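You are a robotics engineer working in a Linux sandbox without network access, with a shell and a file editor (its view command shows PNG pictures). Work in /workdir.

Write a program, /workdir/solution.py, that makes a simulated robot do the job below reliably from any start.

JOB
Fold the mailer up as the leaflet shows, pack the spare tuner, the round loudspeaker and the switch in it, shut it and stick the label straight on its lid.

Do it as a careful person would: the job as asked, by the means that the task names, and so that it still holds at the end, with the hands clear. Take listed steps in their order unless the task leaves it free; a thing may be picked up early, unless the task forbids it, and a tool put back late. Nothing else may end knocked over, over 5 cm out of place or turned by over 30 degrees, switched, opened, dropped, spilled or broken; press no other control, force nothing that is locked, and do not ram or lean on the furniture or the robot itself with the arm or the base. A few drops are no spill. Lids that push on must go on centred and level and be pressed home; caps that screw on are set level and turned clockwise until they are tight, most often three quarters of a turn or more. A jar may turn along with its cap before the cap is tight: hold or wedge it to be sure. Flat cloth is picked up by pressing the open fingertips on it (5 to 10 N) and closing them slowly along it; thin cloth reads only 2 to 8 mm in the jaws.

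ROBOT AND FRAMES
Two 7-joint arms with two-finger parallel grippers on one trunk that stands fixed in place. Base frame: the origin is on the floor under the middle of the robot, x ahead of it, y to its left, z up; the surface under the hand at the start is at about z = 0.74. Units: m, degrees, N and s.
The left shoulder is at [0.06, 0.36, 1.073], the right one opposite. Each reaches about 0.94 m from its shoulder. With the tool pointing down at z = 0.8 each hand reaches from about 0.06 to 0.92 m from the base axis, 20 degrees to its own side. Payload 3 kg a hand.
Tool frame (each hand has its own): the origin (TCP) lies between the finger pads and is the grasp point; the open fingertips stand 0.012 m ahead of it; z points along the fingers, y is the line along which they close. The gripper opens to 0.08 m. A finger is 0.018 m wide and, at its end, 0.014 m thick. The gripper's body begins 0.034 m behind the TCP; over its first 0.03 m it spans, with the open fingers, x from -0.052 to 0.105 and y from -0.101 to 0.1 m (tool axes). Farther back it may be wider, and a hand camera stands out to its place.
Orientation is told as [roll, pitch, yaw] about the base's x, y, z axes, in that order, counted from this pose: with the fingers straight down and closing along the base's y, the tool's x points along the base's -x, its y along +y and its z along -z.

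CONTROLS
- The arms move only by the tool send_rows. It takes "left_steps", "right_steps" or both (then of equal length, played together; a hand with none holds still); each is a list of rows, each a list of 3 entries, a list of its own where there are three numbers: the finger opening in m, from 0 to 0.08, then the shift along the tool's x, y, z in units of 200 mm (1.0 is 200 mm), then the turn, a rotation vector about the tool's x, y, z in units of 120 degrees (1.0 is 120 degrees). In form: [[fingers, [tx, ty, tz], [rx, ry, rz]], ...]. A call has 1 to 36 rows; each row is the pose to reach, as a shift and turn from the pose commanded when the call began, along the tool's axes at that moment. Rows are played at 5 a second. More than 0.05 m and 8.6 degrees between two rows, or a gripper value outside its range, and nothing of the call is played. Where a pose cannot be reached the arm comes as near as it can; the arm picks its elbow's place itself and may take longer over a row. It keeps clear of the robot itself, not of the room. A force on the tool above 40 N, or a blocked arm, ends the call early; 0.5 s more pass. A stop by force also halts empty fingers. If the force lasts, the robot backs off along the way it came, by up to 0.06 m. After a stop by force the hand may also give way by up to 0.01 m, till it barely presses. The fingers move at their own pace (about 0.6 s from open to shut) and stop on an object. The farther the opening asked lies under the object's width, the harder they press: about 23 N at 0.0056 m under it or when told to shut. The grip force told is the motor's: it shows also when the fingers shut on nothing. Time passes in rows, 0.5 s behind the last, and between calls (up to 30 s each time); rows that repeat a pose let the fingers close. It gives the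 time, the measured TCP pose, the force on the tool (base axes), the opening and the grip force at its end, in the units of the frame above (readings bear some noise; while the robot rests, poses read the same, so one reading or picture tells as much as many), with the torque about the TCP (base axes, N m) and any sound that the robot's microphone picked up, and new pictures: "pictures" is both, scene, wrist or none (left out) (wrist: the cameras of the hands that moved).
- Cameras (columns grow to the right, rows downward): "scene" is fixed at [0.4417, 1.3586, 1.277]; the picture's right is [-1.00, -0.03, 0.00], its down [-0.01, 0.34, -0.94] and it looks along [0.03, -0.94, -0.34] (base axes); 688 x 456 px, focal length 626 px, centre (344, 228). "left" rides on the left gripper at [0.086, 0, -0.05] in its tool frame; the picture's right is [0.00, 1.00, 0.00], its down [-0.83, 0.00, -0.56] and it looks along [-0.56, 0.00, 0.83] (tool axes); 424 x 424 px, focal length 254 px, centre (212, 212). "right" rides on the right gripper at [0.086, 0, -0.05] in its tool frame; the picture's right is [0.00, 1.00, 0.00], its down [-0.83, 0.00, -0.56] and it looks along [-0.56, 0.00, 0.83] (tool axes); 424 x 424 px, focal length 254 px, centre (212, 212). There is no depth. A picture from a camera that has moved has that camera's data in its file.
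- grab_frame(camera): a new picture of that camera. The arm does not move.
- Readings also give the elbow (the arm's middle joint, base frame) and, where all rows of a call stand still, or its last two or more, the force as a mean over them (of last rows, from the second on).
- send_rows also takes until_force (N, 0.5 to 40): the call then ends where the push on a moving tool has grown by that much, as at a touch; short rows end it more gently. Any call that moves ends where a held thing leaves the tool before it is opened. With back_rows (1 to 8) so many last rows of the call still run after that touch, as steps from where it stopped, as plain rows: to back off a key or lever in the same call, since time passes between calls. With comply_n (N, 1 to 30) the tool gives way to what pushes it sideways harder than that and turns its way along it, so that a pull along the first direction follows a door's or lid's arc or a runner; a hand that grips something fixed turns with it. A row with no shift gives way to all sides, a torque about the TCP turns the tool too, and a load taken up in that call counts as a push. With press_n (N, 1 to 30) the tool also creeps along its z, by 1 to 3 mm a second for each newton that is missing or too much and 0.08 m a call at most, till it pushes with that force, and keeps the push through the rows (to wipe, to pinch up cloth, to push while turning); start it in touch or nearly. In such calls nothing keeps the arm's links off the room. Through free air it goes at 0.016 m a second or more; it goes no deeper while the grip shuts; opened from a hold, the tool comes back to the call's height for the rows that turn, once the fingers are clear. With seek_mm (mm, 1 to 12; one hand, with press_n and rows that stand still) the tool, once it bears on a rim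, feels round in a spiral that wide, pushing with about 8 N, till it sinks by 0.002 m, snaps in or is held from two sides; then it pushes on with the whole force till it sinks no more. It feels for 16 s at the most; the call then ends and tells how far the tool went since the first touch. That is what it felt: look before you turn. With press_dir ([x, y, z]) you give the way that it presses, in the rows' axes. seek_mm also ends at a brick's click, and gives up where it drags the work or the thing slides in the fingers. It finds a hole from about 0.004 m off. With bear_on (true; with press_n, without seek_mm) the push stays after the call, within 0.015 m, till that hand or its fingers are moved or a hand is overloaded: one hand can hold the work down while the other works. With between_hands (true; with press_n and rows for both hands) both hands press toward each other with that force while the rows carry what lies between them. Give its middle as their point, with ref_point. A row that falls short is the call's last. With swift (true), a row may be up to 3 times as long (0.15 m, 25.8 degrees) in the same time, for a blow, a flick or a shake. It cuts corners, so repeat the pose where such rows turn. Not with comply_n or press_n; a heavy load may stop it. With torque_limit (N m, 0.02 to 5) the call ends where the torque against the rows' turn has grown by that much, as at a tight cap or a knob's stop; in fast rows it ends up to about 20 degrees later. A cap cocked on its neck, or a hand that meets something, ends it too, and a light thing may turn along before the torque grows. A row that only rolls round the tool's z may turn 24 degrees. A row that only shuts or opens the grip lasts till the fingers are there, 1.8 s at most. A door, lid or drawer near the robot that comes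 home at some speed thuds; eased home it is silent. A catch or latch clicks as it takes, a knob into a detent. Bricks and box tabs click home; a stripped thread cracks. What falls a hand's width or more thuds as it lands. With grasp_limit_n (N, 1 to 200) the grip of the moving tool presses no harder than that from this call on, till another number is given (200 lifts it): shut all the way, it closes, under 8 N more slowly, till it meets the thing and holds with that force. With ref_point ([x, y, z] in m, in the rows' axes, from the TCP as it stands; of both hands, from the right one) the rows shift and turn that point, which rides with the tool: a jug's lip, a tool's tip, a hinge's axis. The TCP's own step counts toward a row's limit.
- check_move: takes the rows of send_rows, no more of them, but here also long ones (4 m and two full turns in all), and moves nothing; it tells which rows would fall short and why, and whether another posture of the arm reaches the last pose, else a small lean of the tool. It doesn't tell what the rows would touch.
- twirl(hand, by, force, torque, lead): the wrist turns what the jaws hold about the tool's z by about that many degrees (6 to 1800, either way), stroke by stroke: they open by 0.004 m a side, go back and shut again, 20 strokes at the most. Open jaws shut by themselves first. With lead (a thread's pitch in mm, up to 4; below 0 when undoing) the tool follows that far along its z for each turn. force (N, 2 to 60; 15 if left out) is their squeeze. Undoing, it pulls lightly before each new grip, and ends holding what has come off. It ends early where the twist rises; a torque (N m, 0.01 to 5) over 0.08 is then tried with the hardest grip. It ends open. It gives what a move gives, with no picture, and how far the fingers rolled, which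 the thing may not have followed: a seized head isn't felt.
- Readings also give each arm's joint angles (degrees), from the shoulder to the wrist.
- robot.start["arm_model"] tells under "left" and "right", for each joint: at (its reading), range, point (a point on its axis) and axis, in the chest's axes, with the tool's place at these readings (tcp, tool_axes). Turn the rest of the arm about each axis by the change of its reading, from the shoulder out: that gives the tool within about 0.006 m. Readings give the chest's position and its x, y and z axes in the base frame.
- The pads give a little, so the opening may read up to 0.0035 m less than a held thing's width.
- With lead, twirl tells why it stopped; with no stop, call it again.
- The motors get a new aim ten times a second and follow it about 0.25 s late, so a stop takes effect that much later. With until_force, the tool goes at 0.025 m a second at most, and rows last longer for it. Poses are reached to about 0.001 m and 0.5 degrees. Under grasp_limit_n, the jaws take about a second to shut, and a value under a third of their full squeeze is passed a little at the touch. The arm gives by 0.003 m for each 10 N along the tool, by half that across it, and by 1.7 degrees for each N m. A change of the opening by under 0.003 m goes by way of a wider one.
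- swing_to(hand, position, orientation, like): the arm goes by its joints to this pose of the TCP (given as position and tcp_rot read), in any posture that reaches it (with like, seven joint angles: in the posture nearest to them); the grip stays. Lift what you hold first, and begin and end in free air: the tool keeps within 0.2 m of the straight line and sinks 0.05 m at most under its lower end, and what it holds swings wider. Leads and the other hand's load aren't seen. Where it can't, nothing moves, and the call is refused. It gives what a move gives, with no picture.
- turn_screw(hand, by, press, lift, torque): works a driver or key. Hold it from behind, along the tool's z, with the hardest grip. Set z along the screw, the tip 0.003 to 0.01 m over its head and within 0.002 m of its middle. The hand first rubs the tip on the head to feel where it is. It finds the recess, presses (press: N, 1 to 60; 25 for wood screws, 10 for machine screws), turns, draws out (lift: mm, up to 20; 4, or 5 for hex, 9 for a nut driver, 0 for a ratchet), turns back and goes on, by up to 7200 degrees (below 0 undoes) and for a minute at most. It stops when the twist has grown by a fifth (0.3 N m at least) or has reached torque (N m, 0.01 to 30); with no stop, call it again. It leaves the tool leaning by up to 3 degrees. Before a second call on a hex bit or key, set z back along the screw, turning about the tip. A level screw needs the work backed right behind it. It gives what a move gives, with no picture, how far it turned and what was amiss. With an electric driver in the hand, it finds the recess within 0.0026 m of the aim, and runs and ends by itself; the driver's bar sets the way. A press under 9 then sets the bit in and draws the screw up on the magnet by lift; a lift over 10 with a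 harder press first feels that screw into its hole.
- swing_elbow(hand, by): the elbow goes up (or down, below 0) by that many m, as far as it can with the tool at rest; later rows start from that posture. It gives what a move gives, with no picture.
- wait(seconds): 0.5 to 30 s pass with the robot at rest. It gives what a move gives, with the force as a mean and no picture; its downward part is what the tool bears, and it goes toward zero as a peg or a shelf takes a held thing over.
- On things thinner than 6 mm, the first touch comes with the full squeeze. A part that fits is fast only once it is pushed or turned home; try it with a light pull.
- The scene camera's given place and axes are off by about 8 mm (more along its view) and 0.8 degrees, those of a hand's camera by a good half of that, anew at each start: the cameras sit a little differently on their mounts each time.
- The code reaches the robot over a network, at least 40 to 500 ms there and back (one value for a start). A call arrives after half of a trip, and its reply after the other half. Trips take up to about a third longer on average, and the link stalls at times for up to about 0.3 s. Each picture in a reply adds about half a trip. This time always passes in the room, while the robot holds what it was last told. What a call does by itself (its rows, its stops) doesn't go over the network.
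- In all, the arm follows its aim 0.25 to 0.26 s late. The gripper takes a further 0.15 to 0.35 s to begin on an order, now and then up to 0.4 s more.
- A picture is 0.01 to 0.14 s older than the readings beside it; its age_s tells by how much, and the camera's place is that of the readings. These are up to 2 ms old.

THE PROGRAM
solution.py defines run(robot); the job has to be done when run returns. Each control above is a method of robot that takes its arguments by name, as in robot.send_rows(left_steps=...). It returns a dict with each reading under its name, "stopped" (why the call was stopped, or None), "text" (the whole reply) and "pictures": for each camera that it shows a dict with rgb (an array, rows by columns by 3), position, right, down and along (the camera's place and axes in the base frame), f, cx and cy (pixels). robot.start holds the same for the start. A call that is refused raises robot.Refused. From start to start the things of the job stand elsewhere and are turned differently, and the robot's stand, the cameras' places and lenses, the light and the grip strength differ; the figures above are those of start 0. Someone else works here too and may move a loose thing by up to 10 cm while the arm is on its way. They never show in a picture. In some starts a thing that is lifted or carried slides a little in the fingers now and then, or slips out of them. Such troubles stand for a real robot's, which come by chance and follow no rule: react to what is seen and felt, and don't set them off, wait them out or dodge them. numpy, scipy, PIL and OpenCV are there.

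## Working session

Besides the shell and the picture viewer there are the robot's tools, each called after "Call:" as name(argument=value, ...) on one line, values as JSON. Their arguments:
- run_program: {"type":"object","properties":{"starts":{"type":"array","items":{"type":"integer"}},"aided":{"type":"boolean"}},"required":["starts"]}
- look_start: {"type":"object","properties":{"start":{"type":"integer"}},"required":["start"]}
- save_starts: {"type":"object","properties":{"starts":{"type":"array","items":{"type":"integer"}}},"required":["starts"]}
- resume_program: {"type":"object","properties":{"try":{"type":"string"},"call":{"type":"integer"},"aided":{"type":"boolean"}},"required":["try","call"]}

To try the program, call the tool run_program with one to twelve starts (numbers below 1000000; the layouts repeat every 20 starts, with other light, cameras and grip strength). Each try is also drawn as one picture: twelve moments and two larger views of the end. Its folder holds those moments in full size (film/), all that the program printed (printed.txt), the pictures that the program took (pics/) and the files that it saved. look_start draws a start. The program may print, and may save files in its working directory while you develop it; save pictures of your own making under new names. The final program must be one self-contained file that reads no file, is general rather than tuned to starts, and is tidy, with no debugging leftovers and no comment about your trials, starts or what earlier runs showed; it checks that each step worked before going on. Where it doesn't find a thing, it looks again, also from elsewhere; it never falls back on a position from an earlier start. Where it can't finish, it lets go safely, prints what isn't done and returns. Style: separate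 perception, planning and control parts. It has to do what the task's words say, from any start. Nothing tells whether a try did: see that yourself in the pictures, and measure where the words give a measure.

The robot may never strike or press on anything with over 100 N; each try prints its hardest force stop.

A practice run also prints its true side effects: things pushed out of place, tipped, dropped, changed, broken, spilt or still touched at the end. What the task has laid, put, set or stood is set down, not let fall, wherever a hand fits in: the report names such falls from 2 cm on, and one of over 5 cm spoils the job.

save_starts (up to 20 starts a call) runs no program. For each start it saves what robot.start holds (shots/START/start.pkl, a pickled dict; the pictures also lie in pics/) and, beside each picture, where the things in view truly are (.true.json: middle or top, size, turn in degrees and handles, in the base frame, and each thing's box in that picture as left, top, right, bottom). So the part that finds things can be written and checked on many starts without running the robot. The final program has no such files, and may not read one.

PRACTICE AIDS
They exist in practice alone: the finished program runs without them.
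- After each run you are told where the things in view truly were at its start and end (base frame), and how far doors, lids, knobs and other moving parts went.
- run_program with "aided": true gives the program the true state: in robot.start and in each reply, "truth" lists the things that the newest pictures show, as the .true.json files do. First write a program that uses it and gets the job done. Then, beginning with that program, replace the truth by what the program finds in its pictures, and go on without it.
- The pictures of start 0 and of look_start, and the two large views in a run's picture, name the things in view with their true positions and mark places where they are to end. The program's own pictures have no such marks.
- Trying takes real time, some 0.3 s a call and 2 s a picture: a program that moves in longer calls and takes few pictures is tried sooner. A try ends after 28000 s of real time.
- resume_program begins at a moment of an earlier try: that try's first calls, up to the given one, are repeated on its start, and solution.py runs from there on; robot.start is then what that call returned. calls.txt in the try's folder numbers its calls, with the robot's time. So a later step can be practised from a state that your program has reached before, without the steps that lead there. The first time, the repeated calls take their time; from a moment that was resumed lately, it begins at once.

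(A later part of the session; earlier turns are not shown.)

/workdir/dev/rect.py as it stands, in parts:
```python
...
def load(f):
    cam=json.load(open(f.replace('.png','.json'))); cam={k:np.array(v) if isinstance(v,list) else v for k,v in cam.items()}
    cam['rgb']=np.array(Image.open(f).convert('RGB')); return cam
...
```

```bash
cd /workdir && for f in dev/build.py dev/dbg.py dev/t1.py dev/t2.py dev/pl.py dev/dry.py dev/clear.py dev/maps.py dev/mont.py dev/last.sh; do echo "#### $f"; cat $f; done; ls runs | tail -30; nproc
```

```text
#### dev/build.py
import sys,json,glob
# build.py tail.py [run mark]
tail=sys.argv[1]; st=None; c0=0
if len(sys.argv)>2:
    d=glob.glob(f'/workdir/runs/{int(sys.argv[2]):03d}_*')[0]
    st=[json.loads(l) for l in open(d+'/marks.txt') if json.loads(l)['name']==sys.argv[3]][-1]; c0=st['call']
    print('resume',d.replace('/workdir/',''),c0)
import os
parts=[open(f'/workdir/src/{n}.py').read() for n in('geom','percep','plan','ctl','steps') if os.path.exists(f'/workdir/src/{n}.py')]
src=''.join(parts)+f'\nSTATE={st!r}\nCALL0={c0}\n'+open('/workdir/dev/dbg.py').read()+open(tail).read()
compile(src,'s','exec'); open('/workdir/solution.py','w').write(src)
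#### dev/dbg.py


import json
np.set_printoptions(precision=1, suppress=True, linewidth=200)
def log(*a):
    with open('log.txt', 'a') as f: print(*a, file=f)
DIG = [0]; TRUTH = {}; CALL = [CALL0]; SEEN = {}
_note = Arms.note
def note(self, r):
    CALL[0] += 1
    extra = [l for l in r['text'].split('\n') if not (l.split(':')[0].replace('left_', '').replace('right_', '') in ('clock', 'position', 'tcp_rot', 'ft_force', 'mean force', 'moment', 'gripper_width', 'gripper_force', 'joint angles', 'elbow', 'chest position', 'chest axes', 'taken', 'stops so far', 'still pressing with', 'head pan, tilt') or 'joints allow' in l)]
    if extra: log('  #', CALL[0], ' | '.join(extra)[:300])
    for t in r.get('truth') or []: TRUTH[t['name']] = t; SEEN[t['name']] = CALL[0]
    return _note(self, r)
Arms.note = note
def ang(n): return TRUTH.get('mailer ' + n, {}).get('now')
HIDE = ['ear', 'outer', 'inner', 'top']
def angles(names=None):
    out = []
    for n, t in sorted(TRUTH.items()):
        if not any(h in n for h in HIDE) and "now" in t and abs(t['now']) > 2.5 and (SEEN[n] == CALL[0] or not DIG[0]):
            w = n.split()[1:]
            out.append(''.join(x[0] for x in w) + ('' if SEEN[n] == CALL[0] else '?') + f"={t['now']:.{DIG[0]}f}")
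    return ' '.join(out)
def true_box():
    A = [(0, 0)]; B = [TRUTH['mailer']['centre'][:2]]
    piv = {'front wall': (0, -53.5), 'back wall': (0, 53.5), 'left outer wall': (-93.2, 0), 'right outer wall': (93.2, 0)}
    cur = {n[7:]: t['now'] for n, t in TRUTH.items() if 'now' in t and n.startswith('mailer ')}
    for sd, sg in SIDE.items():
        piv.update({sd + ' back ear': (sg * 90, 81.8), sd + ' front ear': (sg * 90, -81.8), sd + ' inner wall': (sg * 155.1, 0), sd + ' wall top': (sg * 148.2, 0), sd + ' lid wing': (sg * 82, 158.7)})
    piv.update({'lid': (0, 108.5), 'tuck flap': (0, 212)})
    for n, p in piv.items():
        if SEEN.get('mailer ' + n) == SEEN['mailer']:
            q = n; ok = True
            while PANELS[q][0] != 'base':
                q = PANELS[q][0]; ok &= SEEN.get('mailer ' + q) == SEEN['mailer']
            if ok: A.append(panel_points(n, cur, (*p, 1.5))[:2]); B.append(TRUTH['mailer ' + n]['pivot'][:2])
    A = np.array(A); B = np.array(B) * 1000; a = A - A.mean(0); b = B - B.mean(0)
    yaw = np.degrees(np.arctan2((a[:, 0] * b[:, 1] - a[:, 1] * b[:, 0]).sum(), (a * b).sum())) if len(A) > 3 else TRUTH['mailer']['yaw']
    o = B.mean(0) - yaw_matrix(yaw)[:2, :2] @ A.mean(0)
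    return Frame((*o, 740), yaw)
def report(self, tag, hand=None, picture=None):
    if picture:
        for p in picture.split(): self.arms.look(p)
    s = f'[{CALL[0]}] {tag}'
    for h in (hand or '').split():
        s += f' {h[0]}:{self.box.local(self.arms.pose(h))[:3]} F{self.force(h)} g{self.arms.opening(h):.1f}' + (f" M{1000 * self.box.axes.T @ self.arms.reading[h + '_moment']} G{self.arms.reading[h + '_gripper_force']}" if DIG[0] else '')
    if 'mailer' in TRUTH:
        t = true_box(); d = self.box.to_local(t.origin)
        s += f" | d({d[0]:.1f},{d[1]:.1f},{wrap(t.yaw - self.box.yaw):.1f}) z{TRUTH['mailer']['centre'][2] * 1000 - 741.5:.0f} t{TRUTH['mailer'].get('tilt')} " + angles()
    log(s)
Job.report = report
def mark(job, name):
    st = dict(name=name, call=CALL[0], aim={h: job.arms.aim[h].tolist() for h in HANDS}, box=[job.box.origin.tolist(), job.box.yaw], truth=TRUTH, angles=job.angles)
    with open('marks.txt', 'a') as f: print(json.dumps(st), file=f)
    log('==', name, 'call', CALL[0])
def begin(robot):
    job = Job(robot)
    if STATE:
        TRUTH.update(STATE['truth']); SEEN.update({n: -1 for n in TRUTH})
        job.arms.aim = {h: np.array(v) for h, v in STATE['aim'].items()}; job.box = Frame(*STATE['box']); job.angles = STATE.get('angles') or {'front wall': 82, 'back wall': 19}
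    for t in robot.start.get('truth') or []: TRUTH[t['name']] = t; SEEN[t['name']] = CALL[0]
    if not STATE and TRUTH: job.box = true_box()
    return job
def planned(self, hand, joints, strain): log('   posture', hand, joints.round(), 'strain %.1f' % strain, self.models[hand].worst)
Job.planned = planned
def true_part(name):
    t = [v for k, v in TRUTH.items() if k.endswith(name)][0]
    return vec(t['centre'][0] * 1000, t['centre'][1] * 1000, t['foot_top_z'][0] * 1000), t['yaw'] + (90 if name == 'tuner' else 0)
#### dev/t1.py
STEPS = [('raise_front_wall',), ('relocate',), ('crease_back_wall',), ('raise_back_wall',), ('fold_ears', 'right'), ('fold_ears', 'left'), ('crease_side', 'right'), ('roll_side', 'right'), ('lock_side', 'right'), ('crease_side', 'left'), ('roll_side', 'left'), ('lock_side', 'left'), ('seat', 'left'), ('seat', 'right'), ('pack', 'loudspeaker'), ('pack', 'tuner'), ('pack', 'switch'), ('fold_wing', 'left'), ('fold_wing', 'right'), ('crease_tuck',), ('shut',)]
def run(robot):
    job = begin(robot)
    names = ['_'.join(s) for s in STEPS] + ['end']
    try:
        for s in STEPS[names.index(STATE['name']) if STATE else 0:]:
            mark(job, '_'.join(s))
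            getattr(job, s[0])(*s[1:])
        mark(job, 'end')
    except Trouble as e:
        log('TROUBLE', e); job.report('trouble', 'left right', 'scene left right')
#### dev/t2.py
def run(robot):
    job = begin(robot); A = job.arms; M = job.box; job.box = Frame((0, 0, TABLE), 0)
    try:
        V = [job.sight('left', vec(500, 300, TABLE), 520, (180, -10, 0)), job.sight('right', vec(470, -400, TABLE), 500, (180, -10, 20))]
        job.room.wall_y = table_edge(V, 1, span(-900, -380, 4), span(380, 700, 10))
        c = find_blank(V).frame.to_base((0, 40, 0)); C = []
        for h in HANDS:
            job.park(OTHER[h])
            C += [job.sight(h, c, 420, (180, -18, 0)), job.sight(h, c, 400, (90 if h == 'left' else 270, -8, 0)), job.sight(h, c, 420, (0, -22, 0))]
        t = fit(C, find_blank(C[::3]), calibrate=True, radii=(9, 6, 4, 3, 2, 2))
        log('wall', job.room.wall_y, 'err', M.to_local(t.frame.origin)[:2], round(wrap(t.frame.yaw - M.yaw), 2), np.array([agreement([v], t) * 100 for v in C]))
        json.dump(dict(truth=TRUTH, box=[M.origin.tolist(), M.yaw]), open('meta.json', 'w'))
        job.box = t.frame; job.park('right'); h = 'left'
        az = 0 if abs(wrap(t.frame.yaw - 180)) < 90 else 180
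        p = press_pose(0, 0, (az, 0, 0), 80)
        job.enter(h, [shifted(p, z=6)]); job.press(h, p, 8)
        for f in (job.box.moved(y=20), job.box.moved(y=20, yaw=12)):
            job.drag(h, [f]); job.report('slid', h, h)
        job.lift(h, 60)
    except Trouble as e:
        log('TROUBLE', e)
#### dev/pl.py
import sys,glob,json,time; sys.path[:0]=['/workdir/dev']
exec(''.join(open(f'/workdir/src/{n}.py').read() for n in('geom','percep','plan')))
from rect import load
np.set_printoptions(precision=2,suppress=True,linewidth=200)
def views_of(d,mounts,skip0=True):
    out=[]
    for f in sorted(glob.glob(d+'/pics/*.png')):
        h=f[:-4].rsplit('_',1)[1]
        if h in HANDS and not(skip0 and '/000_' in f): v=View(load(f),mounts[h]); v.name=f; v.hand=h; out.append(v)
    return out
def draw(v,things,k=2):
    im=cv2.resize(np.uint8(v.rgb[...,::-1]),None,fx=k,fy=k,interpolation=cv2.INTER_CUBIC)
    for t in things:
        try: _,px,n,off,c=edges(v,t,2)
        except Exception as e: continue
        for p,o,cc in zip(px,off,c): cv2.circle(im,tuple(np.int32(8*((p+.5)*k-.5)).tolist()),9,(0,255,0) if abs(o-v.mount[6])<1.5 and cc>.15 else (0,0,255),-1,cv2.LINE_AA,3)
    cv2.putText(im,v.name.split('/')[-3][-7:]+v.name[-13:-4],(2,12),0,.45,(0,255,255),1)
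    return im
def sheet(ims,cols,out='/workdir/view/m.png'):
    ims=ims+[ims[0]*0]*(-len(ims)%cols); cv2.imwrite(out,np.vstack([np.hstack(ims[i:i+cols]) for i in range(0,len(ims),cols)]))
#### dev/dry.py
import sys,os,inspect; sys.path.insert(0,'/workdir/dev')
import clear as K, numpy as np, pickle
from scipy.spatial.transform import Rotation
G={}; os.chdir('/tmp'); exec(compile(open('/workdir/solution.py').read(),'/workdir/solution.py','exec'),G)
from maps import things
os.chdir('/workdir'); s=int(sys.argv[1]) if len(sys.argv)>1 else 16
st=pickle.load(open(f'shots/{s}/start.pkl','rb')); st['truth']=list(things(s).values()); os.chdir('/tmp')
class Fake:
    start=st
JOB=[None]; A=G['Arms']
def move(self,paths,speed=200.,spin=35.,rest=0,**o):
    job=JOB[0]; paths={h:np.atleast_2d(np.array(p,float)) for h,p in paths.items()}
    rows=self.rows(paths,min(speed,100),min(spin,25)); who=[f for f in inspect.stack()[1:] if f.function not in('go','travel','lift','press','clear','enter','hop','park')][0]
    C=K.card(job.angles); ALL=np.vstack(list(C.values())); hits={}; n=len(next(iter(rows.values())))
    S={h:job.box.to_local((*G['SHOULDER'][h],1073)) for h in G['HANDS']}
    for i in sorted(set(range(0,n,max(1,n//25)))|{n-1}):
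        P={h:job.box.local(rows[h][i] if h in rows else self.aim[h]) for h in G['HANDS']}
        k,v=K.vs_hand(P['left'],P['right'],S).rsplit(':',1)
        if float(v)<30: hits['hands '+k]=min(hits.get('hands '+k,99),float(v))
        for h in rows:
            d=rows[h][i][3]-G['wrist_middle'](h,rows[h][i][:3])
            if who.function=='drag' or min(K.hand_dist(P[h],ALL).values())>6: continue
            for t in K.vs_card(P[h],None,4,C=C):
                k,v=t.rsplit(':',1)
                if k=='table' and float(v)>-5: continue
                if '/f' in k:
                    if speed<150 or who.code_context[0].count('grip='): continue
                    k=k[:-2]
                k=h[0]+' '+k; hits[k]=min(hits.get(k,99),float(v))
    if hits: print(f'{who.function}:{who.code_context[0].strip()[:50]}',{k:int(v) for k,v in hits.items()})
    for h in rows:
        q=Q[h][None]; m=job.models[h]
        for p in rows[h][::2]+rows[h][-1:]:
            q,pts,J,e=m.approach(q,p,2); mg=np.minimum(q-m.limits[:,0],m.limits[:,1]-q).min()
            if mg<3: print('   JOINT LIMIT',who.function,h,q.round()); break
        Q[h]=q[0]; self.aim[h]=rows[h][-1].copy()
Q={h:np.array(st[h+'_joint angles']) for h in G['HANDS']}
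def swing(self,h,p,q): Q[h]=q; self.aim[h]=np.r_[p[:6],self.aim[h][6]]
A.swing=swing; A.joints=lambda s,h:Q[h]; G['log']=print
A.move=move; A.wait=lambda *a:None; A.look=lambda *a:None; A.pose=(lambda old:lambda s,h: s.aim[h].copy() if h in s.aim else old(s,h))(A.pose)
A.force=lambda s,h: np.array([0,0,20.]); A.opening=lambda s,h: max(2.7,min(s.aim[h][6],80)) if h in s.aim else 80
G['Job'].report=lambda *a,**k:None; G['mark']=lambda j,n:print('==',n); G['Job'].locate=lambda *a,**k:None
b=G['begin']; tb=G['true_box']
def begin(r): JOB[0]=b(r); return JOB[0]
G['true_box']=lambda:JOB[0].box if JOB[0] else tb()
G['begin']=begin; G['run'](Fake())
#### dev/clear.py
import sys; sys.path.insert(0,'/workdir/src')
from geom import *
from matplotlib_free import inside
np.set_printoptions(precision=1,suppress=True,linewidth=200)
def hand_boxes(g):
    B={}
    for s,n in((1,'f+'),(-1,'f-')):
        for k,(z0,z1,t) in enumerate(((-8,12,14),(-22,-8,20),(-36,-22,26))):
            y=sorted((s*g/2,s*(g/2+t))); B[n+str(k)]=(-9,9,y[0],y[1],z0,z1)
    B['palm']=(-18,18,-101,101,-60,-34); B['palm2']=(-24,24,-103,103,-100,-60); B['palm3']=(-32,32,-45,45,-125,-60)
    B['xbox']=(-52,-18,-17,17,-75,-36); B['cam']=(70,105,-16,16,-70,-34); B['strut']=(45,75,-8,8,-80,-55); B['strut2']=(20,50,-8,8,-92,-68)
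    return B
def sdf(P,b):
    lo=np.array(b[::2]);hi=np.array(b[1::2]); q=np.maximum(lo-P,P-hi)
def capsules(pose,shoulder):
    R=tool_axes(pose[3:6]); p=pose[:3]; z=R[:,2]
    C={'wrist':(p-z*140,p-z*215,46)}
    if shoulder is not None:
        w=p-z*207; d=np.array(shoulder)-w; d[2]+=150; d-=z*(d@z); d/=np.linalg.norm(d)
        C['link6']=(w,w+d*88,58)
    return C
def capd(P,c):
    a,b,r=c; t=np.clip((P-a)@(b-a)/((b-a)@(b-a)),0,1); return np.linalg.norm(P-a-t[:,None]*(b-a),axis=1)-r
_S={}
def samples(n):
    if n not in _S:
        o=np.array(PANELS[n][3],float); X,Y=np.meshgrid(np.arange(o[:,0].min(),o[:,0].max(),5),np.arange(o[:,1].min(),o[:,1].max(),5)); P=np.c_[X.ravel(),Y.ravel()]; P=P[inside(o,P)]
        E=np.vstack([np.linspace(a,b,int(np.linalg.norm(a-b)/3)+2) for a,b in zip(o,np.roll(o,1,0))]); P=np.vstack([P,E]); _S[n]=np.c_[P,np.full(len(P),1.5)]
    return _S[n]
def card(angles,skip=()): return {n:panel_points(n,angles,samples(n)) for n in PANELS if n not in skip}
def hand_dist(pose,P,shoulder=None):
    L=(P-pose[:3])@tool_axes(pose[3:6]); D={k:sdf(L,b).min() for k,b in hand_boxes(pose[6]).items()}
    D.update({k:capd(P,c).min() for k,c in capsules(pose,shoulder).items()}); return D
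def hand_pts(pose):
    out=[]
    for b in hand_boxes(pose[6]).values():
        G=np.stack(np.meshgrid(*[span(b[2*i],b[2*i+1],10) for i in range(3)]),-1).reshape(-1,3); out.append(G)
    return np.vstack(out)@tool_axes(pose[3:6]).T+pose[:3]
def vs_card(pose,angles,lim=8,skip=(),C=None):
    out=[]
    for n,P in (C or card(angles,skip)).items():
        D=hand_dist(pose,P); F={k:v for k,v in D.items() if k[0]=='f'}; O={k:v for k,v in D.items() if k[0]!='f'}
        for E in(F,O):
            k=min(E,key=E.get)
            if E[k]-1.5<lim: out.append(f'{n}/{k}:{E[k]-1.5:.0f}')
    z=hand_pts(pose)[:,2].min()
    if z<lim: out.append(f'table:{z:.0f}')
    return out
def shoulders(xb=400,yb=0): return {'left':vec(-360+yb,60-xb,333),'right':vec(360+yb,60-xb,333)}
def vs_hand(L,R,S=shoulders()):
    D={'L:'+k:v for k,v in hand_dist(L,hand_pts(R),S['left']).items()}
    D.update({'R:'+k:v for k,v in hand_dist(R,hand_pts(L),S['right']).items()})
    for k,(a,b,r) in capsules(L,S['left']).items():
        for j,c in capsules(R,S['right']).items(): D[k+'-'+j]=capd(np.linspace(a,b,12),c).min()-r
    k=min(D,key=D.get); return f'{k}:{D[k]:.0f}'
#### dev/maps.py
import json,pickle,numpy as np,cv2
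def things(s):
    T={}
    for c in ['scene','left','right']:
        for t in json.load(open(f'shots/{s}/pics/000_{c}.true.json'))['things']: T[t['name']]=t
    return T
half=[(0,-108),(90,-106),(114,-104.5),(138,-89),(138,-55),(207,-48),(207,48),(138,55),(138,89),(114,104.5),(82,108),(112,131),(126,154),(126,189),(82,205),(77,212),(77,245),(60,260),(0,260)]
OUT=np.array(half+[(-x,y) for x,y in half[::-1]])/1000
if __name__=='__main__':
  ims=[];names=set()
  for s in range(20):
    T=things(s); im=np.full((330,400,3),255,np.uint8); names|={n for n in T if not n.startswith('mailer')}
    px=lambda P:np.stack([200-P[:,1]*300,320-P[:,0]*300],-1).astype(np.int32)
    def R(y): y=np.radians(y); return np.array([[np.cos(y),-np.sin(y)],[np.sin(y),np.cos(y)]])
    for v in np.arange(0,1.05,0.1): cv2.line(im,(0,int(320-v*300)),(400,int(320-v*300)),(230,230,230))
    for v in np.arange(-.6,.65,0.1): cv2.line(im,(int(200-v*300),0),(int(200-v*300),330),(230,230,230))
    m=T['mailer']; cv2.polylines(im,[px(OUT@R(m['yaw']).T+m['centre'][:2])],True,(0,80,160),1)
    for n,t in T.items():
        if n.startswith('mailer ') or 'size' not in t: continue
        c=t.get('centre',t.get('top')); b=np.array([[1,1],[1,-1],[-1,-1],[-1,1]])*np.array(t['size'][:2])/2
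        cv2.polylines(im,[px(b@R(t['yaw']).T+c[:2])],True,(200,0,0),1)
    for y in(.36,-.36): cv2.circle(im,tuple(px(np.array([[.06,y]]))[0].tolist()),6,(0,0,0))
    cv2.putText(im,str(s),(4,16),0,0.6,(0,0,0),1); cv2.rectangle(im,(0,0),(399,329),(0,0,0)); ims.append(im)
  cv2.imwrite('view/maps.png',np.vstack([np.hstack(ims[i*5:i*5+5]) for i in range(4)])); print(names)
#### dev/mont.py
import sys
from PIL import Image, ImageDraw
def mont(files,out,cols=3,scale=1.0,crop=None):
    ims=[Image.open(f).convert('RGB') for f in files]
    if crop: ims=[i.crop(crop) for i in ims]
    ims=[i.resize((int(i.width*scale),int(i.height*scale)),Image.LANCZOS) for i in ims]
    w=max(i.width for i in ims); h=max(i.height for i in ims); rows=(len(ims)+cols-1)//cols
    W=Image.new('RGB',(w*cols,h*rows))
    for k,i in enumerate(ims):
        ImageDraw.Draw(i).text((3,3),files[k].split('/')[-1],fill=(255,255,0))
        W.paste(i,((k%cols)*w,(k//cols)*h))
    W.save(out)
if __name__=='__main__':
    mont(sys.argv[4:],sys.argv[1],int(sys.argv[2]),float(sys.argv[3]))
#### dev/last.sh
d=$(ls -d /workdir/runs/* | tail -${1:-1}); for x in $d; do echo $x; cat $x/log.txt; done
054_start7
054_start9
055_start16
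056_start16
057_start16
058_start16
059_start0
059_start11
059_start2
059_start8
060_start0
060_start1
060_start2
060_start3
060_start4
060_start5
060_start6
060_start7
060_start8
060_start9
061_start10
061_start11
061_start12
061_start13
061_start14
061_start15
061_start16
061_start17
061_start18
061_start19
2
```

```bash
cd /workdir && ls dev; cat dev/x8.py dev/x7.py dev/x6.py; cat runs/061_start12/meta.json | head -c 2500
```

```text
build.py
clear.py
dbg.py
dry.py
hinges.py
last.sh
lib.py
lv.sh
maps.py
matplotlib_free.py
mk.py
mont.py
pl.py
rect.py
summ.py
t1.py
t2.py
x0.py
x1.py
x2.py
x3.py
x4.py
x5.py
x6.py
x7.py
x8.py
def run(robot):
    c=Ctl(robot); c.wait(1); c.sync('left'); c.sync('right'); c.grab('scene'); M=Frame((0.4365,-0.0962),-14.8)
    def ang(n='front wall'): return c.truth.get('mailer '+n,{}).get('now')
    def rep(t,h='right'):
        log(t,M.inv(c.pose(h)[0]).round(1),'F',(M.R.T@c.force(h)).round(1),'fw',ang(),'bw',ang('back wall'),'lid',ang('lid'),'tk',ang('tuck flap'),M.inv(c.truth['mailer']['centre']).round(0),c.truth['mailer']['yaw'])
    up=lambda q,z:(q[0]+V(0,0,z/1000),q[1],q[2])
    RH2=axes((0,0,-1),(0,-1,0)); RB=axes((0,0,-1),(0,1,0))
    h2=lambda z,y=-8:(*M.pose((0,y,z),RH2,(0,0,12)),0.08)
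    def bk(a,r):
        a=np.radians(a); return (*M.pose((0,53.5+r*np.cos(a)+1.3*np.sin(a),1.5+r*np.sin(a)-1.3*np.cos(a)),RB,(-8.6,0,12)),0.05)
    c.move(left=[up(bk(0,211),100),up(bk(0,211),8)],right=[h2(100),h2(10)])
    c.move(left=up(bk(0,211),-0.8),right=h2(-6),v=0.008); rep('hold')
    c.move(left=up(bk(0,204),-0.4),v=0.005,hold=1); rep('press','left')
    for a in list(range(1,13))+list(range(14,50,2)):
        c.move(left=bk(a,max(201,204-a*0.15)),v=0.018)
        t=np.radians(np.cumsum([ang('back wall'),ang('lid'),ang('tuck flap')])); e=V(53.5,1.5)+V(np.cos(t)@V(55,103.5,48),np.sin(t)@V(55,103.5,48))
        q=M.inv(c.pose('left')[0])[1:]-V(8.6,12)-e; u=V(np.cos(t[2]),np.sin(t[2])); f=-(M.R.T@c.force('left'))[1:]
        log(a,ang('back wall'),ang('lid'),ang('tuck flap'),'along %.1f across %.1f N %.1f T %.1f'%(q@u,q@V(-u[1],u[0]),-f@u,f@V(-u[1],u[0])))
        if t[2]<np.radians(a-6): break
def run(robot):
    c=Ctl(robot); c.grab('scene'); M=Frame((0.4365,-0.0962),-14.8)
    def ang(n='front wall'): return c.truth.get('mailer '+n,{}).get('now')
    def rep(t,h='right'):
        log(t,M.inv(c.pose(h)[0]).round(1),'F',(M.R.T@c.force(h)).round(1),'fw',ang(),'bw',ang('back wall'),'lid',ang('lid'),'tk',ang('tuck flap'),M.inv(c.truth['mailer']['centre']).round(0),c.truth['mailer']['yaw'])
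    up=lambda q,z:(q[0]+V(0,0,z/1000),q[1],q[2])
    RH2=axes((0,0,-1),(0,-1,0)); RB=axes((0,0,-1),(0,1,0))
    h2=lambda z,y=-8:(*M.pose((0,y,z),RH2,(0,0,12)),0.08)
    def bk(a,r):
        a=np.radians(a); return (*M.pose((0,53.5+r*np.cos(a)+1.3*np.sin(a),1.5+r*np.sin(a)-1.3*np.cos(a)),RB,(-8.6,0,12)),0.05)
    c.move(left=[up(bk(0,211),100),up(bk(0,211),8)],right=[h2(100),h2(10)])
    c.move(left=up(bk(0,211),-0.8),right=h2(-4),v=0.008); rep('hold')
    c.move(left=up(bk(0,204),-0.4),v=0.005,hold=1); rep('press','left')
    c.move(left=[bk(a,204-a*0.15) for a in range(1,11)],hold=0); rep('10','left')
    c.move(left=[bk(a,202) for a in range(12,41,2)],hold=0); rep('40','left')
    c.move(left=[bk(a,201) for a in range(43,77,3)],hold=0,pictures='scene'); rep('76','left')
    c.move(right=[h2(30),h2(90,-30),h2(120,-220)]); rep('free','left')
    for t0,t1 in ((80,100),(104,120),(124,140),(143,152)):
        c.move(left=[bk(a,200) for a in range(t0,t1+1,3)],hold=0,pictures='scene'); rep(t1,'left')
    c.move(left=[bk(a,203) for a in range(148,70,-4)]+[bk(70,230)],pictures='scene'); rep('rel','left')
def run(robot):
    c=Ctl(robot); R=Rz(-105)@R0; p=V(0.50,0.185,0.752)
    def rep(t):
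        e,r=c.err('left'); log(t,'err',e.round(1),r.round(1),'F',c.force('left').round(1),'M',c.r['left_moment'],'z',c.pose('left')[0][2])
    go=lambda d,v=0.005:c.move(left=(p+V(*d)/1000,R,0.05),v=v,hold=2)
    go((0,0,100),0.2); go((0,0,5),0.2); rep('5')
    for z in (1,0,-0.5,-1): go((0,0,z)); rep(z)
    c.wait(4); rep('wait')
    for z in (-2,-4): go((0,0,z)); rep(z)
    c.wait(4); rep('wait')
    for d in ((0,-1),(0,1),(1,0),(-1,0)):
        go((0,0,3)); go((0,0,-0.5)); rep('on')
        for k in (2,4): go((d[0]*k,d[1]*k,-0.5)); rep((d[0]*k,d[1]*k))
        go((d[0]*k,d[1]*k,3))
{"truth": {"mailer": {"name": "mailer", "centre": [0.318, -0.031, 0.741], "size": [0.186, 0.107, 0.003], "yaw": -105.0, "tilt": 0, "foot_top_z": [0.74, 0.743]}, "spare tuner": {"name": "spare tuner", "centre": [0.32, 0.278, 0.753], "size": [0.04, 0.071, 0.015], "yaw": -85.0, "tilt": 0, "foot_top_z": [0.746, 0.761]}, "mailer inside": {"name": "mailer inside", "top": [0.321, -0.032, 0.743], "size": [0.142, 0.08], "yaw": -105.0}, "round loudspeaker": {"name": "round loudspeaker", "centre": [0.308, 0.358, 0.757], "size": [0.05, 0.05, 0.022], "yaw": -175.0, "tilt": 0, "foot_top_z": [0.746, 0.768]}, "switch": {"name": "switch", "centre": [0.299, 0.437, 0.755], "size": [0.054, 0.03, 0.019], "yaw": -175.0, "tilt": 0, "foot_top_z": [0.746, 0.765]}, "mailer lid": {"name": "mailer lid", "centre": [0.472, -0.073, 0.741], "moves": "turns", "axis": [-0.26, -0.97, 0.0], "pivot": [0.422, -0.06, 0.741], "now": -0.0, "shut_open": [90.0, 0.0]}, "mailer left lid wing": {"name": "mailer left lid wing", "centre": [0.5, 0.025, 0.741], "handles": [[0.515, 0.039, 0.741]], "moves": "turns", "axis": [0.97, -0.26, 0.0], "pivot": [0.492, 0.006, 0.741], "now": 0.0, "shut_open": [90.0, 0.0]}, "mailer tuck flap": {"name":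 "mailer tuck flap", "centre": [0.546, -0.093, 0.741], "handles": [[0.561, -0.097, 0.741]], "moves": "turns", "axis": [-0.26, -0.97, 0.0], "pivot": [0.522, -0.087, 0.741], "now": -0.0, "shut_open": [90.0, 0.0]}, "mailer back wall": {"name": "mailer back wall", "centre": [0.396, -0.053, 0.741], "moves": "turns", "axis": [-0.26, -0.97, 0.0], "pivot": [0.369, -0.045, 0.741], "now": -0.0, "shut_open": [90.0, 0.0]}, "mailer left back ear": {"name": "mailer left back ear", "centre": [0.424, 0.057, 0.741], "handles": [[0.425, 0.076, 0.741]], "moves": "turns", "axis": [0.97, -0.26, 0.0], "pivot": [0.42, 0.034, 0.741], "now": 0.0, "shut_open": [90.0, 0.0]}, "mailer right lid wing": {"name": "mailer right lid wing", "centre": [0.447, -0.172, 0.741], "handles": [[0.453, -0.192, 0.741]], "moves": "turns", "axis": [-0.97, 0.26, 0.0], "pivot": [0.449, -0.152, 0.741], "now": 0.0, "shut_open": [90.0, 0.0]}, "mailer right back ear": {"name": "mailer right back ear", "centre": [0.365, -0.162, 0.741], "handles": [[0.356, -0.178, 0.741]], "moves": "turns", "axis": [-0.97, 0.26, 0.0], "pivot": [0.373, -0.14, 0.741], "now": 0.0, "shut_open": [90.0, 0.0]}, "mailer leaflet": {"name": "mailer leaflet", "centre": [0.735, 0.023, 0.873], "size": [0.42, 0.193, 0.265], "yaw": -82.0, "tilt": 0, "foot_
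```

View /workdir/view/maps.png

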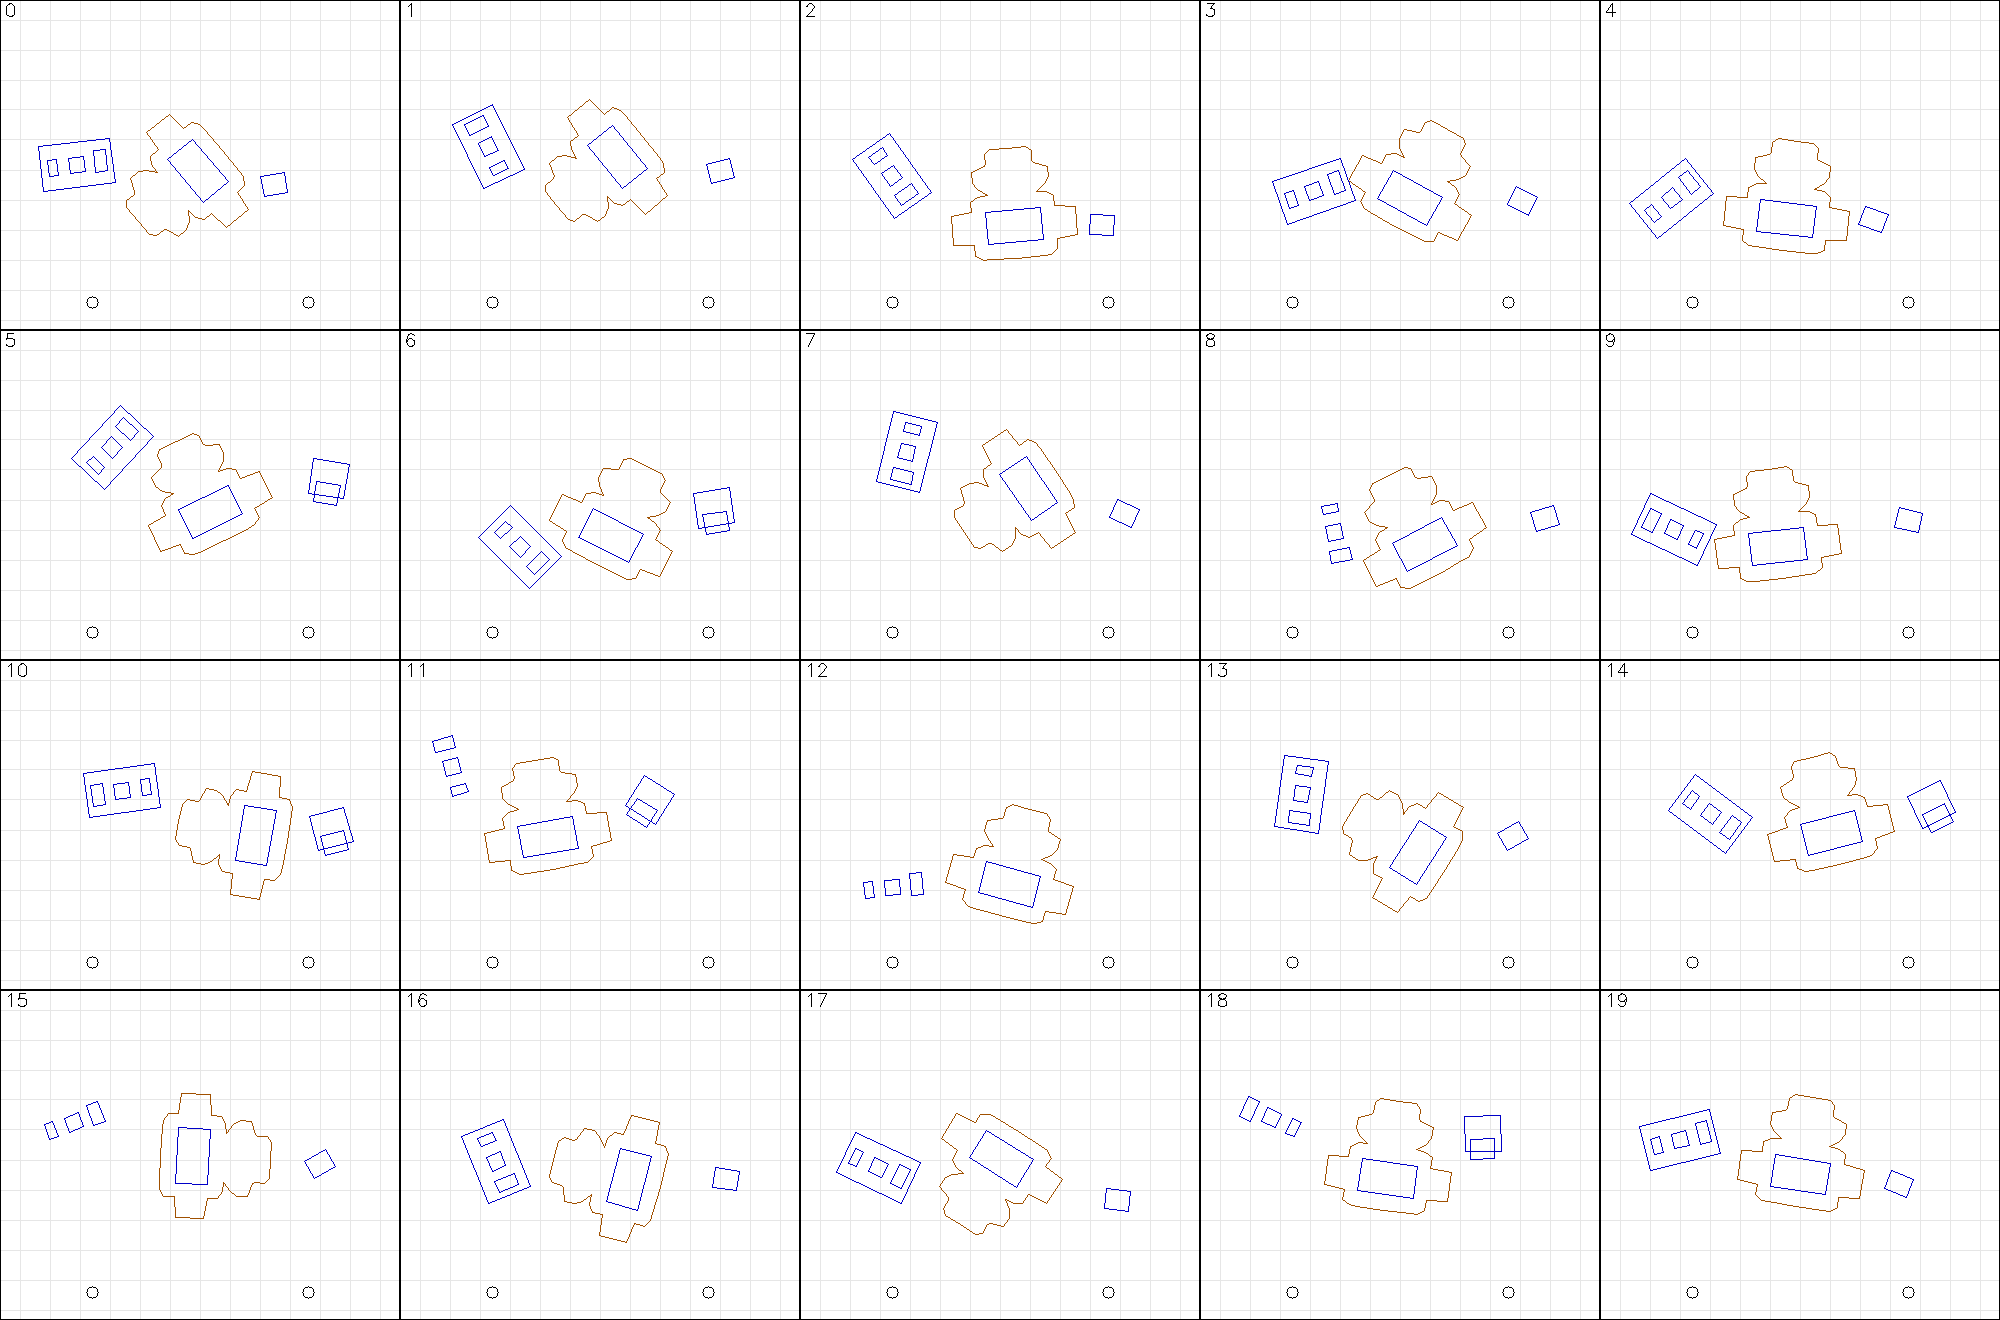

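```bash
cd /workdir && grep -l "label" dev/*.py; ls runs | tr '\n' ' ' | head -c 1500; cat runs/041_*/log.txt | head -c 5000
```

```text
002_start2 003_start2 004_start18 005_start18 006_start18 007_start18 008_start18 009_start18 010_start16 011_start16 012_start16 013_start16 014_start16 015_start16 016_start16 017_start16 018_start16 019_start16 020_start16 021_start16 022_start16 023_start16 024_start16 025_start16 026_start16 027_start16 028_start16 029_start16 030_start16 031_start16 032_start16 033_start16 034_start16 035_start16 036_start16 037_start16 038_start16 039_start16 040_start16 041_start16 042_start16 043_start16 044_start16 045_start16 046_start16 047_start1 048_start11 049_start11 050_start11 051_start11 052_start11 053_start11 054_start0 054_start1 054_start11 054_start6 054_start7 054_start9 055_start16 056_start16 057_start16 058_start16 059_start0 059_start11 059_start2 059_start8 060_start0 060_start1 060_start2 060_start3 060_start4 060_start5 060_start6 060_start7 060_start8 060_start9 061_start10 061_start11 061_start12 061_start13 061_start14 061_start15 061_start16 061_start17 061_start18 061_start19 == seat_left call 233
   posture left [  9.  11.  35. 114.  -7.  57.  47.] strain 0.2 [0.  0.  0.  0.  0.  0.1 0.1 0. ]
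[238] pressed l:[-85.4 -14.2  69.6] F[-2.9 -5.6 19.2] g0.0 | d(-0.0,0.1,-0.1) z-0 t0 bw=88 fw=90 lbe?=93 lfe=90 liw=89 low=90 lwt=92 rbe?=90 rfe?=90 riw=99 row?=90 rwt=80
[240] seated l:[-87.1 -15.  101.2] F[ 0.5 -0.3  0.9] g0.0 | d(-0.9,-0.1,0.2) z-0 t0 bw=88 fw=90 lbe?=93 lfe=90 liw=89 low=90 lwt=90 rbe?=90 rfe?=90 riw=99 row?=90 rwt=80
== seat_right call 242
   posture right [ 19. -12.  -0. 139.  -0.  53.  19.] strain 0.1 [0. 0. 0. 0. 0. 0. 0. 0.]
[247] pressed r:[ 86.5 -14.   70.1] F[-0.3 -5.  21.7] g0.0 | d(-0.9,-0.0,0.3) z-0 t0 bw=88 fw=90 lbe?=93 lfe=90 liw=89 low=90 lwt=90 rbe?=90 rfe?=90 riw=92 row=90 rwt=88
[249] seated r:[ 86.9 -14.  100.4] F[0.6 0.9 0.5] g0.0 | d(-0.8,-0.5,0.1) z-0 t0 bw=88 fw=90 lbe?=93 lfe=90 liw=89 low?=90 lwt=90 rbe?=90 rfe?=90 riw=92 row=90 rwt=87
== pack_loudspeaker call 251
strains [np.float64(0.8450397897105772), np.float64(8.340172711249638)]
   posture left [-105.   61.  109.  143.  -51.   67.  -30.] strain 0.8 [0.  0.1 0.  0.  0.3 0.1 0.3 0. ]
[256] round l:[-468.4  -13.    28.4] F[-0.6 -0.7  0.3] g76.3 | d(-0.8,-0.4,0.0) z-0 t0 bw=88 fw=90 lbe?=93 lfe?=90 liw?=89 low=90 lwt?=90 rbe?=90 rfe?=90 riw=92 row=90 rwt=87
[257] held l:[-468.5  -13.    28.4] F[ 0.   0.2 -0. ] g33.1 | d(-0.8,-0.4,0.0) z-0 t0 bw=88 fw=90 lbe?=93 lfe?=90 liw?=89 low=90 lwt?=90 rbe?=90 rfe?=90 riw=92 row=90 rwt=87
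[259] above l:[  4.    6.4 108.4] F[-0.3 -0.3 -0.6] g33.1 | d(-0.8,-0.4,0.0) z-0 t0 bw=88 fw=90 lbe?=93 lfe?=90 liw?=89 low?=90 lwt=90 rbe?=90 rfe?=90 riw=92 row=90 rwt=87
[262] down l:[ 5.5  5.6 27.7] F[-0.1  0.2 -0.5] g33.1 | d(-0.8,-0.5,0.1) z-0 t0 bw=88 fw=90 lbe?=93 lfe?=90 liw=89 low=90 lwt=90 rbe?=90 rfe?=90 riw=92 row=90 rwt=87
[265] left l:[  5.2   5.1 118. ] F[-0.1  0.6 -0.3] g39.0 | d(-0.8,-0.4,0.0) z-0 t0 bw=88 fw=90 lbe?=93 lfe?=90 liw?=89 low?=90 lwt=90 rbe?=90 rfe?=90 riw=92 row=90 rwt=87
   lies [4.1 7.4 3. ] -89.92601207710526
== pack_tuner call 265
strains [np.float64(8.164862937827102), np.float64(1.378709454356311)]
   posture left [-104.   73.  118.  151.  -58.   88.  -17.] strain 1.4 [0.2 0.  0.  0.  0.8 0.  0.3 0. ]
[270] round l:[-456.6  -93.4   24.1] F[-0.4  0.1 -0.1] g66.1 | d(-0.8,-0.4,0.0) z-0 t0 bw=88 fw=90 lbe?=93 lfe?=90 liw?=89 low=90 lwt?=90 rbe?=90 rfe?=90 riw=92 row=90 rwt=87
[271] held l:[-456.6  -93.3   24.1] F[-0.1 -0.2 -0.1] g39.3 | d(-0.8,-0.4,0.0) z-0 t0 bw=88 fw=90 lbe?=93 lfe?=90 liw?=89 low=90 lwt?=90 rbe?=90 rfe?=90 riw=92 row=90 rwt=87
[273] above l:[-41.6 -24.  108.3] F[-0.   0.3 -1.2] g39.3 | d(-0.9,-0.3,0.2) z-0 t0 bw=88 fw=90 lbe?=93 lfe?=90 liw=89 low=90 lwt=90 rbe?=90 rfe?=90 riw=92 row?=90 rwt=87
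[276] down l:[-42.5 -24.4  25.4] F[-0.1 -0.1  0. ] g39.3 | d(-0.9,-0.5,0.1) z-0 t0 bw=88 fw=90 lbe?=93 lfe?=90 liw=89 low=90 lwt=90 rbe?=90 rfe?=90 riw=92 row=90 rwt=87
[279] left l:[-42.8 -24.2 116.4] F[ 0.  -0.6 -0.2] g45.5 | d(-0.9,-0.3,0.2) z-0 t0 bw=88 fw=90 lbe?=93 lfe?=90 liw=89 low=90 lwt=90 rbe?=90 rfe?=90 riw=92 row?=90 rwt=87
   lies [-44.9   2.3   3. ] -89.92601207710527
== pack_switch call 279
strains [np.float64(0.7990240641014891), np.float64(2.5303789950282933)]
   posture left [-94.  43. 100. 128. -46.  69. -39.] strain 0.8 [0.  0.1 0.1 0.  0.2 0.1 0.3 0. ]
[284] round l:[-515.6   55.3   24.8] F[-0.   0.7 -0.4] g56.3 | d(-0.9,-0.3,-0.1) z-0 t0 bw=88 fw=90 lbe?=93 lfe?=90 liw?=89 low?=90 lwt=90 rbe?=90 rfe?=90 riw=92 row=90 rwt=87
[285] held l:[-515.7   55.2   25. ] F[-0.  -0.1  0.3] g4.9 | d(-0.9,-0.3,-0.1) z-0 t0 bw=88 fw=90 lbe?=93 lfe?=90 liw?=89 low?=90 lwt=90 rbe?=90 rfe?=90 riw=92 row=90 rwt=87
[287] above l:[ 46.2 -24.  110.7] F[-0.9  0.4 -0.1] g4.9 | d(-0.9,-0.3,-0.1) z-0 t0 bw=88 fw=90 lbe?=93 lfe?=90 liw=89 low?=90 lwt=90 rbe?=90 rfe?=90 riw=92 row=90 rwt=87
[290] down l:[ 48.4 -26.1  26. ] F[-0.   0.1 -0.2] g4.9 | d(-0.9,-0.5,0.1) z-0 t0 bw=88 fw=90 lbe?=93 lfe?=90 liw=89 low=90 lwt=90 rbe?=90 rfe?=90 riw=92 row=90 rwt=87
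[293] left l:[ 48.1 -26.7 115. ] F[ 0.6  0.  -0.6] g11.0 | d(-0.9,-0.3,-0.1) z-0 t0 bw=88 fw=90 lbe?=93 lfe?=90 liw=89 low?=90 lwt=90 rbe?=90 rfe?=90 riw=92 row=90 rwt=87
   lies [52.1 -3.6  3. ] 89.07398792289473
== end call 293
```

```bash
cd /workdir && for d in runs/054_start{0,6,9,7}; do echo $d; grep -v '^  #.*truth' $d/log.txt | cut -c1-230 | head -7; done; echo; cut -c1-200 runs/057_start16/log.txt | head -24; ls runs/057_start16; sed -n 1,200p runs/057_start16/calls.txt | tail -3 | cut -c1-200
```

```text
runs/054_start0
(0, 31, (0, -4, 8))
   posture right [  20.  -39.  -10.  168. -149.    9.   55.] strain 18.4 [17.9  0.1  0.   0.2  0.   0.   0.1  0. ]
  # 9 right hand out of reach, approached as far as the arm can: row 4 (row 4: the arm would meet the robot's body; short by 0.022 m and 0.0 degrees)
TROUBLE right hand out of reach, approached as far as the arm can
runs/054_start6
(0, 31, (0, -2, 20))
   posture right [ 15. -52. -31. 169. 165.  -2.  77.] strain 11.0 [9.5 0.5 0.  0.7 0.  0.  0.1 0.1]
  # 9 right hand out of reach, approached as far as the arm can: row 1 (row 1: the arm would meet the robot's body; short by 0.014 m and 0.0 degrees)
TROUBLE right hand out of reach, approached as far as the arm can
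runs/054_start9
(0, 65, (0, -2, 8))
   posture right [ -20.  -50.   27.  169. -158.   -1.   92.] strain 9.1 [8.6 0.2 0.  0.  0.  0.1 0.1 0. ]
  # 9 right hand out of reach, approached as far as the arm can: row 1 (row 1: the arm would meet the robot's body; short by 0.007 m and 0.0 degrees)
TROUBLE right hand out of reach, approached as far as the arm can
runs/054_start7
(0, 31, (-6, 0, 2))
   posture right [ -32.  -45.   29.  166. -148.    1.   82.] strain 4.1 [3.6 0.1 0.  0.  0.  0.2 0.1 0. ]
== shut call 12
14 23.1 pull [ -3.8 -28.4  12.7] F [ 5.5 -2.9 -3.4] g0.3 label [-4.1 -0.7  8. ] -116.0 1 [0.816, 0.829] feeder 1
[6, 6, 6, 6, 6, 6, 6, 6, 5, 5, 6, 5, 5, 6, 5, 5, 5, 5, 5, 5, 5, 5, 5, 5, 5, 5, 5, 5, 5, 5, 5, 5, 5, 5, 5, 5, 5, 5, 5, 5]
55 130.5 after [ -5.6 -28.7  13.1] F [ 1.5 -4.3 -2.2] g0.6 label [-5.8  0.7  8. ] -117.0 1 [0.816, 0.829] feeder 1

   posture right [  6.  12.  52. 125. -71.  80.  21.] strain 0.4 [0.  0.  0.  0.  0.  0.2 0.1 0. ]
   split right
468 above [ -2.4 -28.5  75.8] F [-0.6 -0.9  0.1] g0.4 label [ 0.4 -0.9 53.5] -89.0 42 [0.827, 0.872] box [0.5 0.1] lid 91.3
== above call 468
470 30 [ -2.3 -29.1  43.3] F [ 0.1 -0.3 -0.3] g0.4 label [ 0.4 -0.9 21.5] -89.0 38 [0.797, 0.838] box [0.5 0.1] lid 91.3
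472 20 [ -3.  -28.9  33. ] F [-0.2 -0.2  0.1] g0.4 label [-0.5  2.1 16.5] -89.0 23 [0.797, 0.827] box [0.5 0.1] lid 91.3
474 12 [ -2.4 -28.9  25.8] F [ 0.1  0.  -0.3] g0.4 label [ 0.5  2.1 12.5] -89.0 14 [0.797, 0.82] box [0.5 0.1] lid 91.2
476 8 [ -2.6 -28.9  22.1] F [-0.1 -0.1  0.1] g0.4 label [-0.5  2.1 11.5] -89.0 10 [0.797, 0.816] box [0.5 0.1] lid 91.2
478 6 [ -2.6 -28.7  19.5] F [0.4 0.3 0.6] g0.4 label [0.5 2.1 9.5] -89.0 7 [0.797, 0.814] box [0.5 0.1] lid 91.2
== laid call 478
480 open [ -2.8 -28.   21.1] F [0.4 1.5 4.8] g6.7 label [-0.5  4.1  9.5] -89.0 11 [0.797, 0.813] box [0.5 0.1] lid 91.2
482 -3 [ -2.3 -30.9  22.3] F [-0.2  0.3  0.7] g7.6 label [0.5 1.1 9.5] -89.0 12 [0.797, 0.814] box [0.5 0.1] lid 91.2
484 -8 [ -3.9 -36.4  25.3] F [0.2 0.  0.1] g7.7 label [-1.6 -4.9 11.5] -89.0 15 [0.797, 0.816] box [0.5 0.1] lid 91.1
486 -16 [ -3.1 -45.   30.7] F [ 0.3  0.2 -0.1] g7.7 label [ -0.6 -14.9  13.5] -89.0 20 [0.796, 0.822] box [0.5 0.1] lid 91.1
488 -25 [ -2.8 -53.6  37. ] F [-0.   0.1 -0.1] g7.7 label [ -0.7 -24.9  16.5] -89.0 27 [0.796, 0.828] box [0.5 0.1] lid 91.1
489 end [ -2.8 -53.6  37. ] F [-0.   0.1 -0.1] g7.7 label [ -0.7 -24.9  16.5] -89.0 27 [0.796, 0.828] box [0.5 0.1] lid 91.1
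== off call 489
calls.txt
film
film.png
log.txt
marks.txt
pics
printed.txt
solution.py
198 505.5 s grab_frame
199 507.3 s send_rows
200 508.4 s send_rows
```

```bash
cd /workdir && python - <<'E'
import pickle,json
st=pickle.load(open('shots/0/start.pkl','rb')); print(st.keys()); print(st['arm_model']['right']['range'], st['arm_model']['left']['range'])
m=json.load(open('runs/061_start12/meta.json'))['truth']
for k,v in m.items():
    if not k.startswith('mailer ') or 'leaf' in k: print(k,{a:b for a,b in v.items() if a!='name'})
E
ls runs/061_start10 runs/061_start11/pics; cat runs/061_start1[01]/log.txt | cut -c1-200
```

```text
dict_keys(['stopped', 'text', 'clock', 'left_position', 'left_tcp_rot', 'left_ft_force', 'left_moment', 'left_gripper_width', 'left_gripper_force', 'left_joint angles', 'left_elbow', 'right_position', 'right_tcp_rot', 'right_ft_force', 'right_moment', 'right_gripper_width', 'right_gripper_force', 'right_joint angles', 'right_elbow', 'chest position', 'chest axes', 'pictures', 'arm_model'])
[[-164.0, 164.0], [-99.0, 99.0], [-164.0, 164.0], [6.0, 174.0], [-164.0, 164.0], [-33.0, 179.0], [-209.0, 119.0]] [[-164.0, 164.0], [-99.0, 99.0], [-164.0, 164.0], [6.0, 174.0], [-164.0, 164.0], [-33.0, 179.0], [-209.0, 119.0]]
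mailer {'centre': [0.318, -0.031, 0.741], 'size': [0.186, 0.107, 0.003], 'yaw': -105.0, 'tilt': 0, 'foot_top_z': [0.74, 0.743]}
spare tuner {'centre': [0.32, 0.278, 0.753], 'size': [0.04, 0.071, 0.015], 'yaw': -85.0, 'tilt': 0, 'foot_top_z': [0.746, 0.761]}
round loudspeaker {'centre': [0.308, 0.358, 0.757], 'size': [0.05, 0.05, 0.022], 'yaw': -175.0, 'tilt': 0, 'foot_top_z': [0.746, 0.768]}
switch {'centre': [0.299, 0.437, 0.755], 'size': [0.054, 0.03, 0.019], 'yaw': -175.0, 'tilt': 0, 'foot_top_z': [0.746, 0.765]}
mailer leaflet {'centre': [0.735, 0.023, 0.873], 'size': [0.42, 0.193, 0.265], 'yaw': -82.0, 'tilt': 0, 'foot_top_z': [0.74, 1.005]}
label feeder {'centre': [0.378, -0.388, 0.777], 'size': [0.12, 0.118, 0.075], 'yaw': -106.0, 'tilt': 0, 'foot_top_z': [0.74, 0.815]}
label {'centre': [0.33, -0.374, 0.815], 'size': [0.08, 0.066, 0.0], 'yaw': -106.0, 'tilt': 0, 'foot_top_z': [0.815, 0.816]}
order board {'centre': [0.308, 0.358, 0.743], 'size': [0.15, 0.24, 0.006], 'yaw': -175.0, 'tilt': 0, 'foot_top_z': [0.74, 0.746]}
runs/061_start10:
calls.txt
film
film.png
log.txt
pics
printed.txt
solution.py

runs/061_start11/pics:
000_left.json
000_left.png
000_right.json
000_right.png
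000_scene.json
000_scene.png
004_left.json
004_left.png
009_right.json
009_right.png
016_left.json
016_left.png
021_left.json
021_left.png
026_left.json
026_left.png
033_right.json
033_right.png
038_right.json
038_right.png
   sight left (180, -10, 0) 1 0.0
   sight right (180, -10, 20) 1 0.3
   sight left (180, -18, 0) 1 1.0
   sight left (90, -8, 0) 1 0.7
   sight left (0, -22, 0) 1 1.1
   split left
   split left
TROUBLE the left arm finds no way
   sight left (180, -10, 0) 1 0.0
   sight right (180, -10, 20) 1 0.3
   sight left (180, -18, 0) 1 0.0
   sight left (90, -8, 0) 1 0.0
   sight left (0, -22, 0) 1 0.1
   sight right (180, -18, 0) 2 0.7
   sight right (270, -8, 0) 1 1.1
   sight right (0, -22, 0) 2 1.0
   split right
   split right
TROUBLE the right arm finds no way
```

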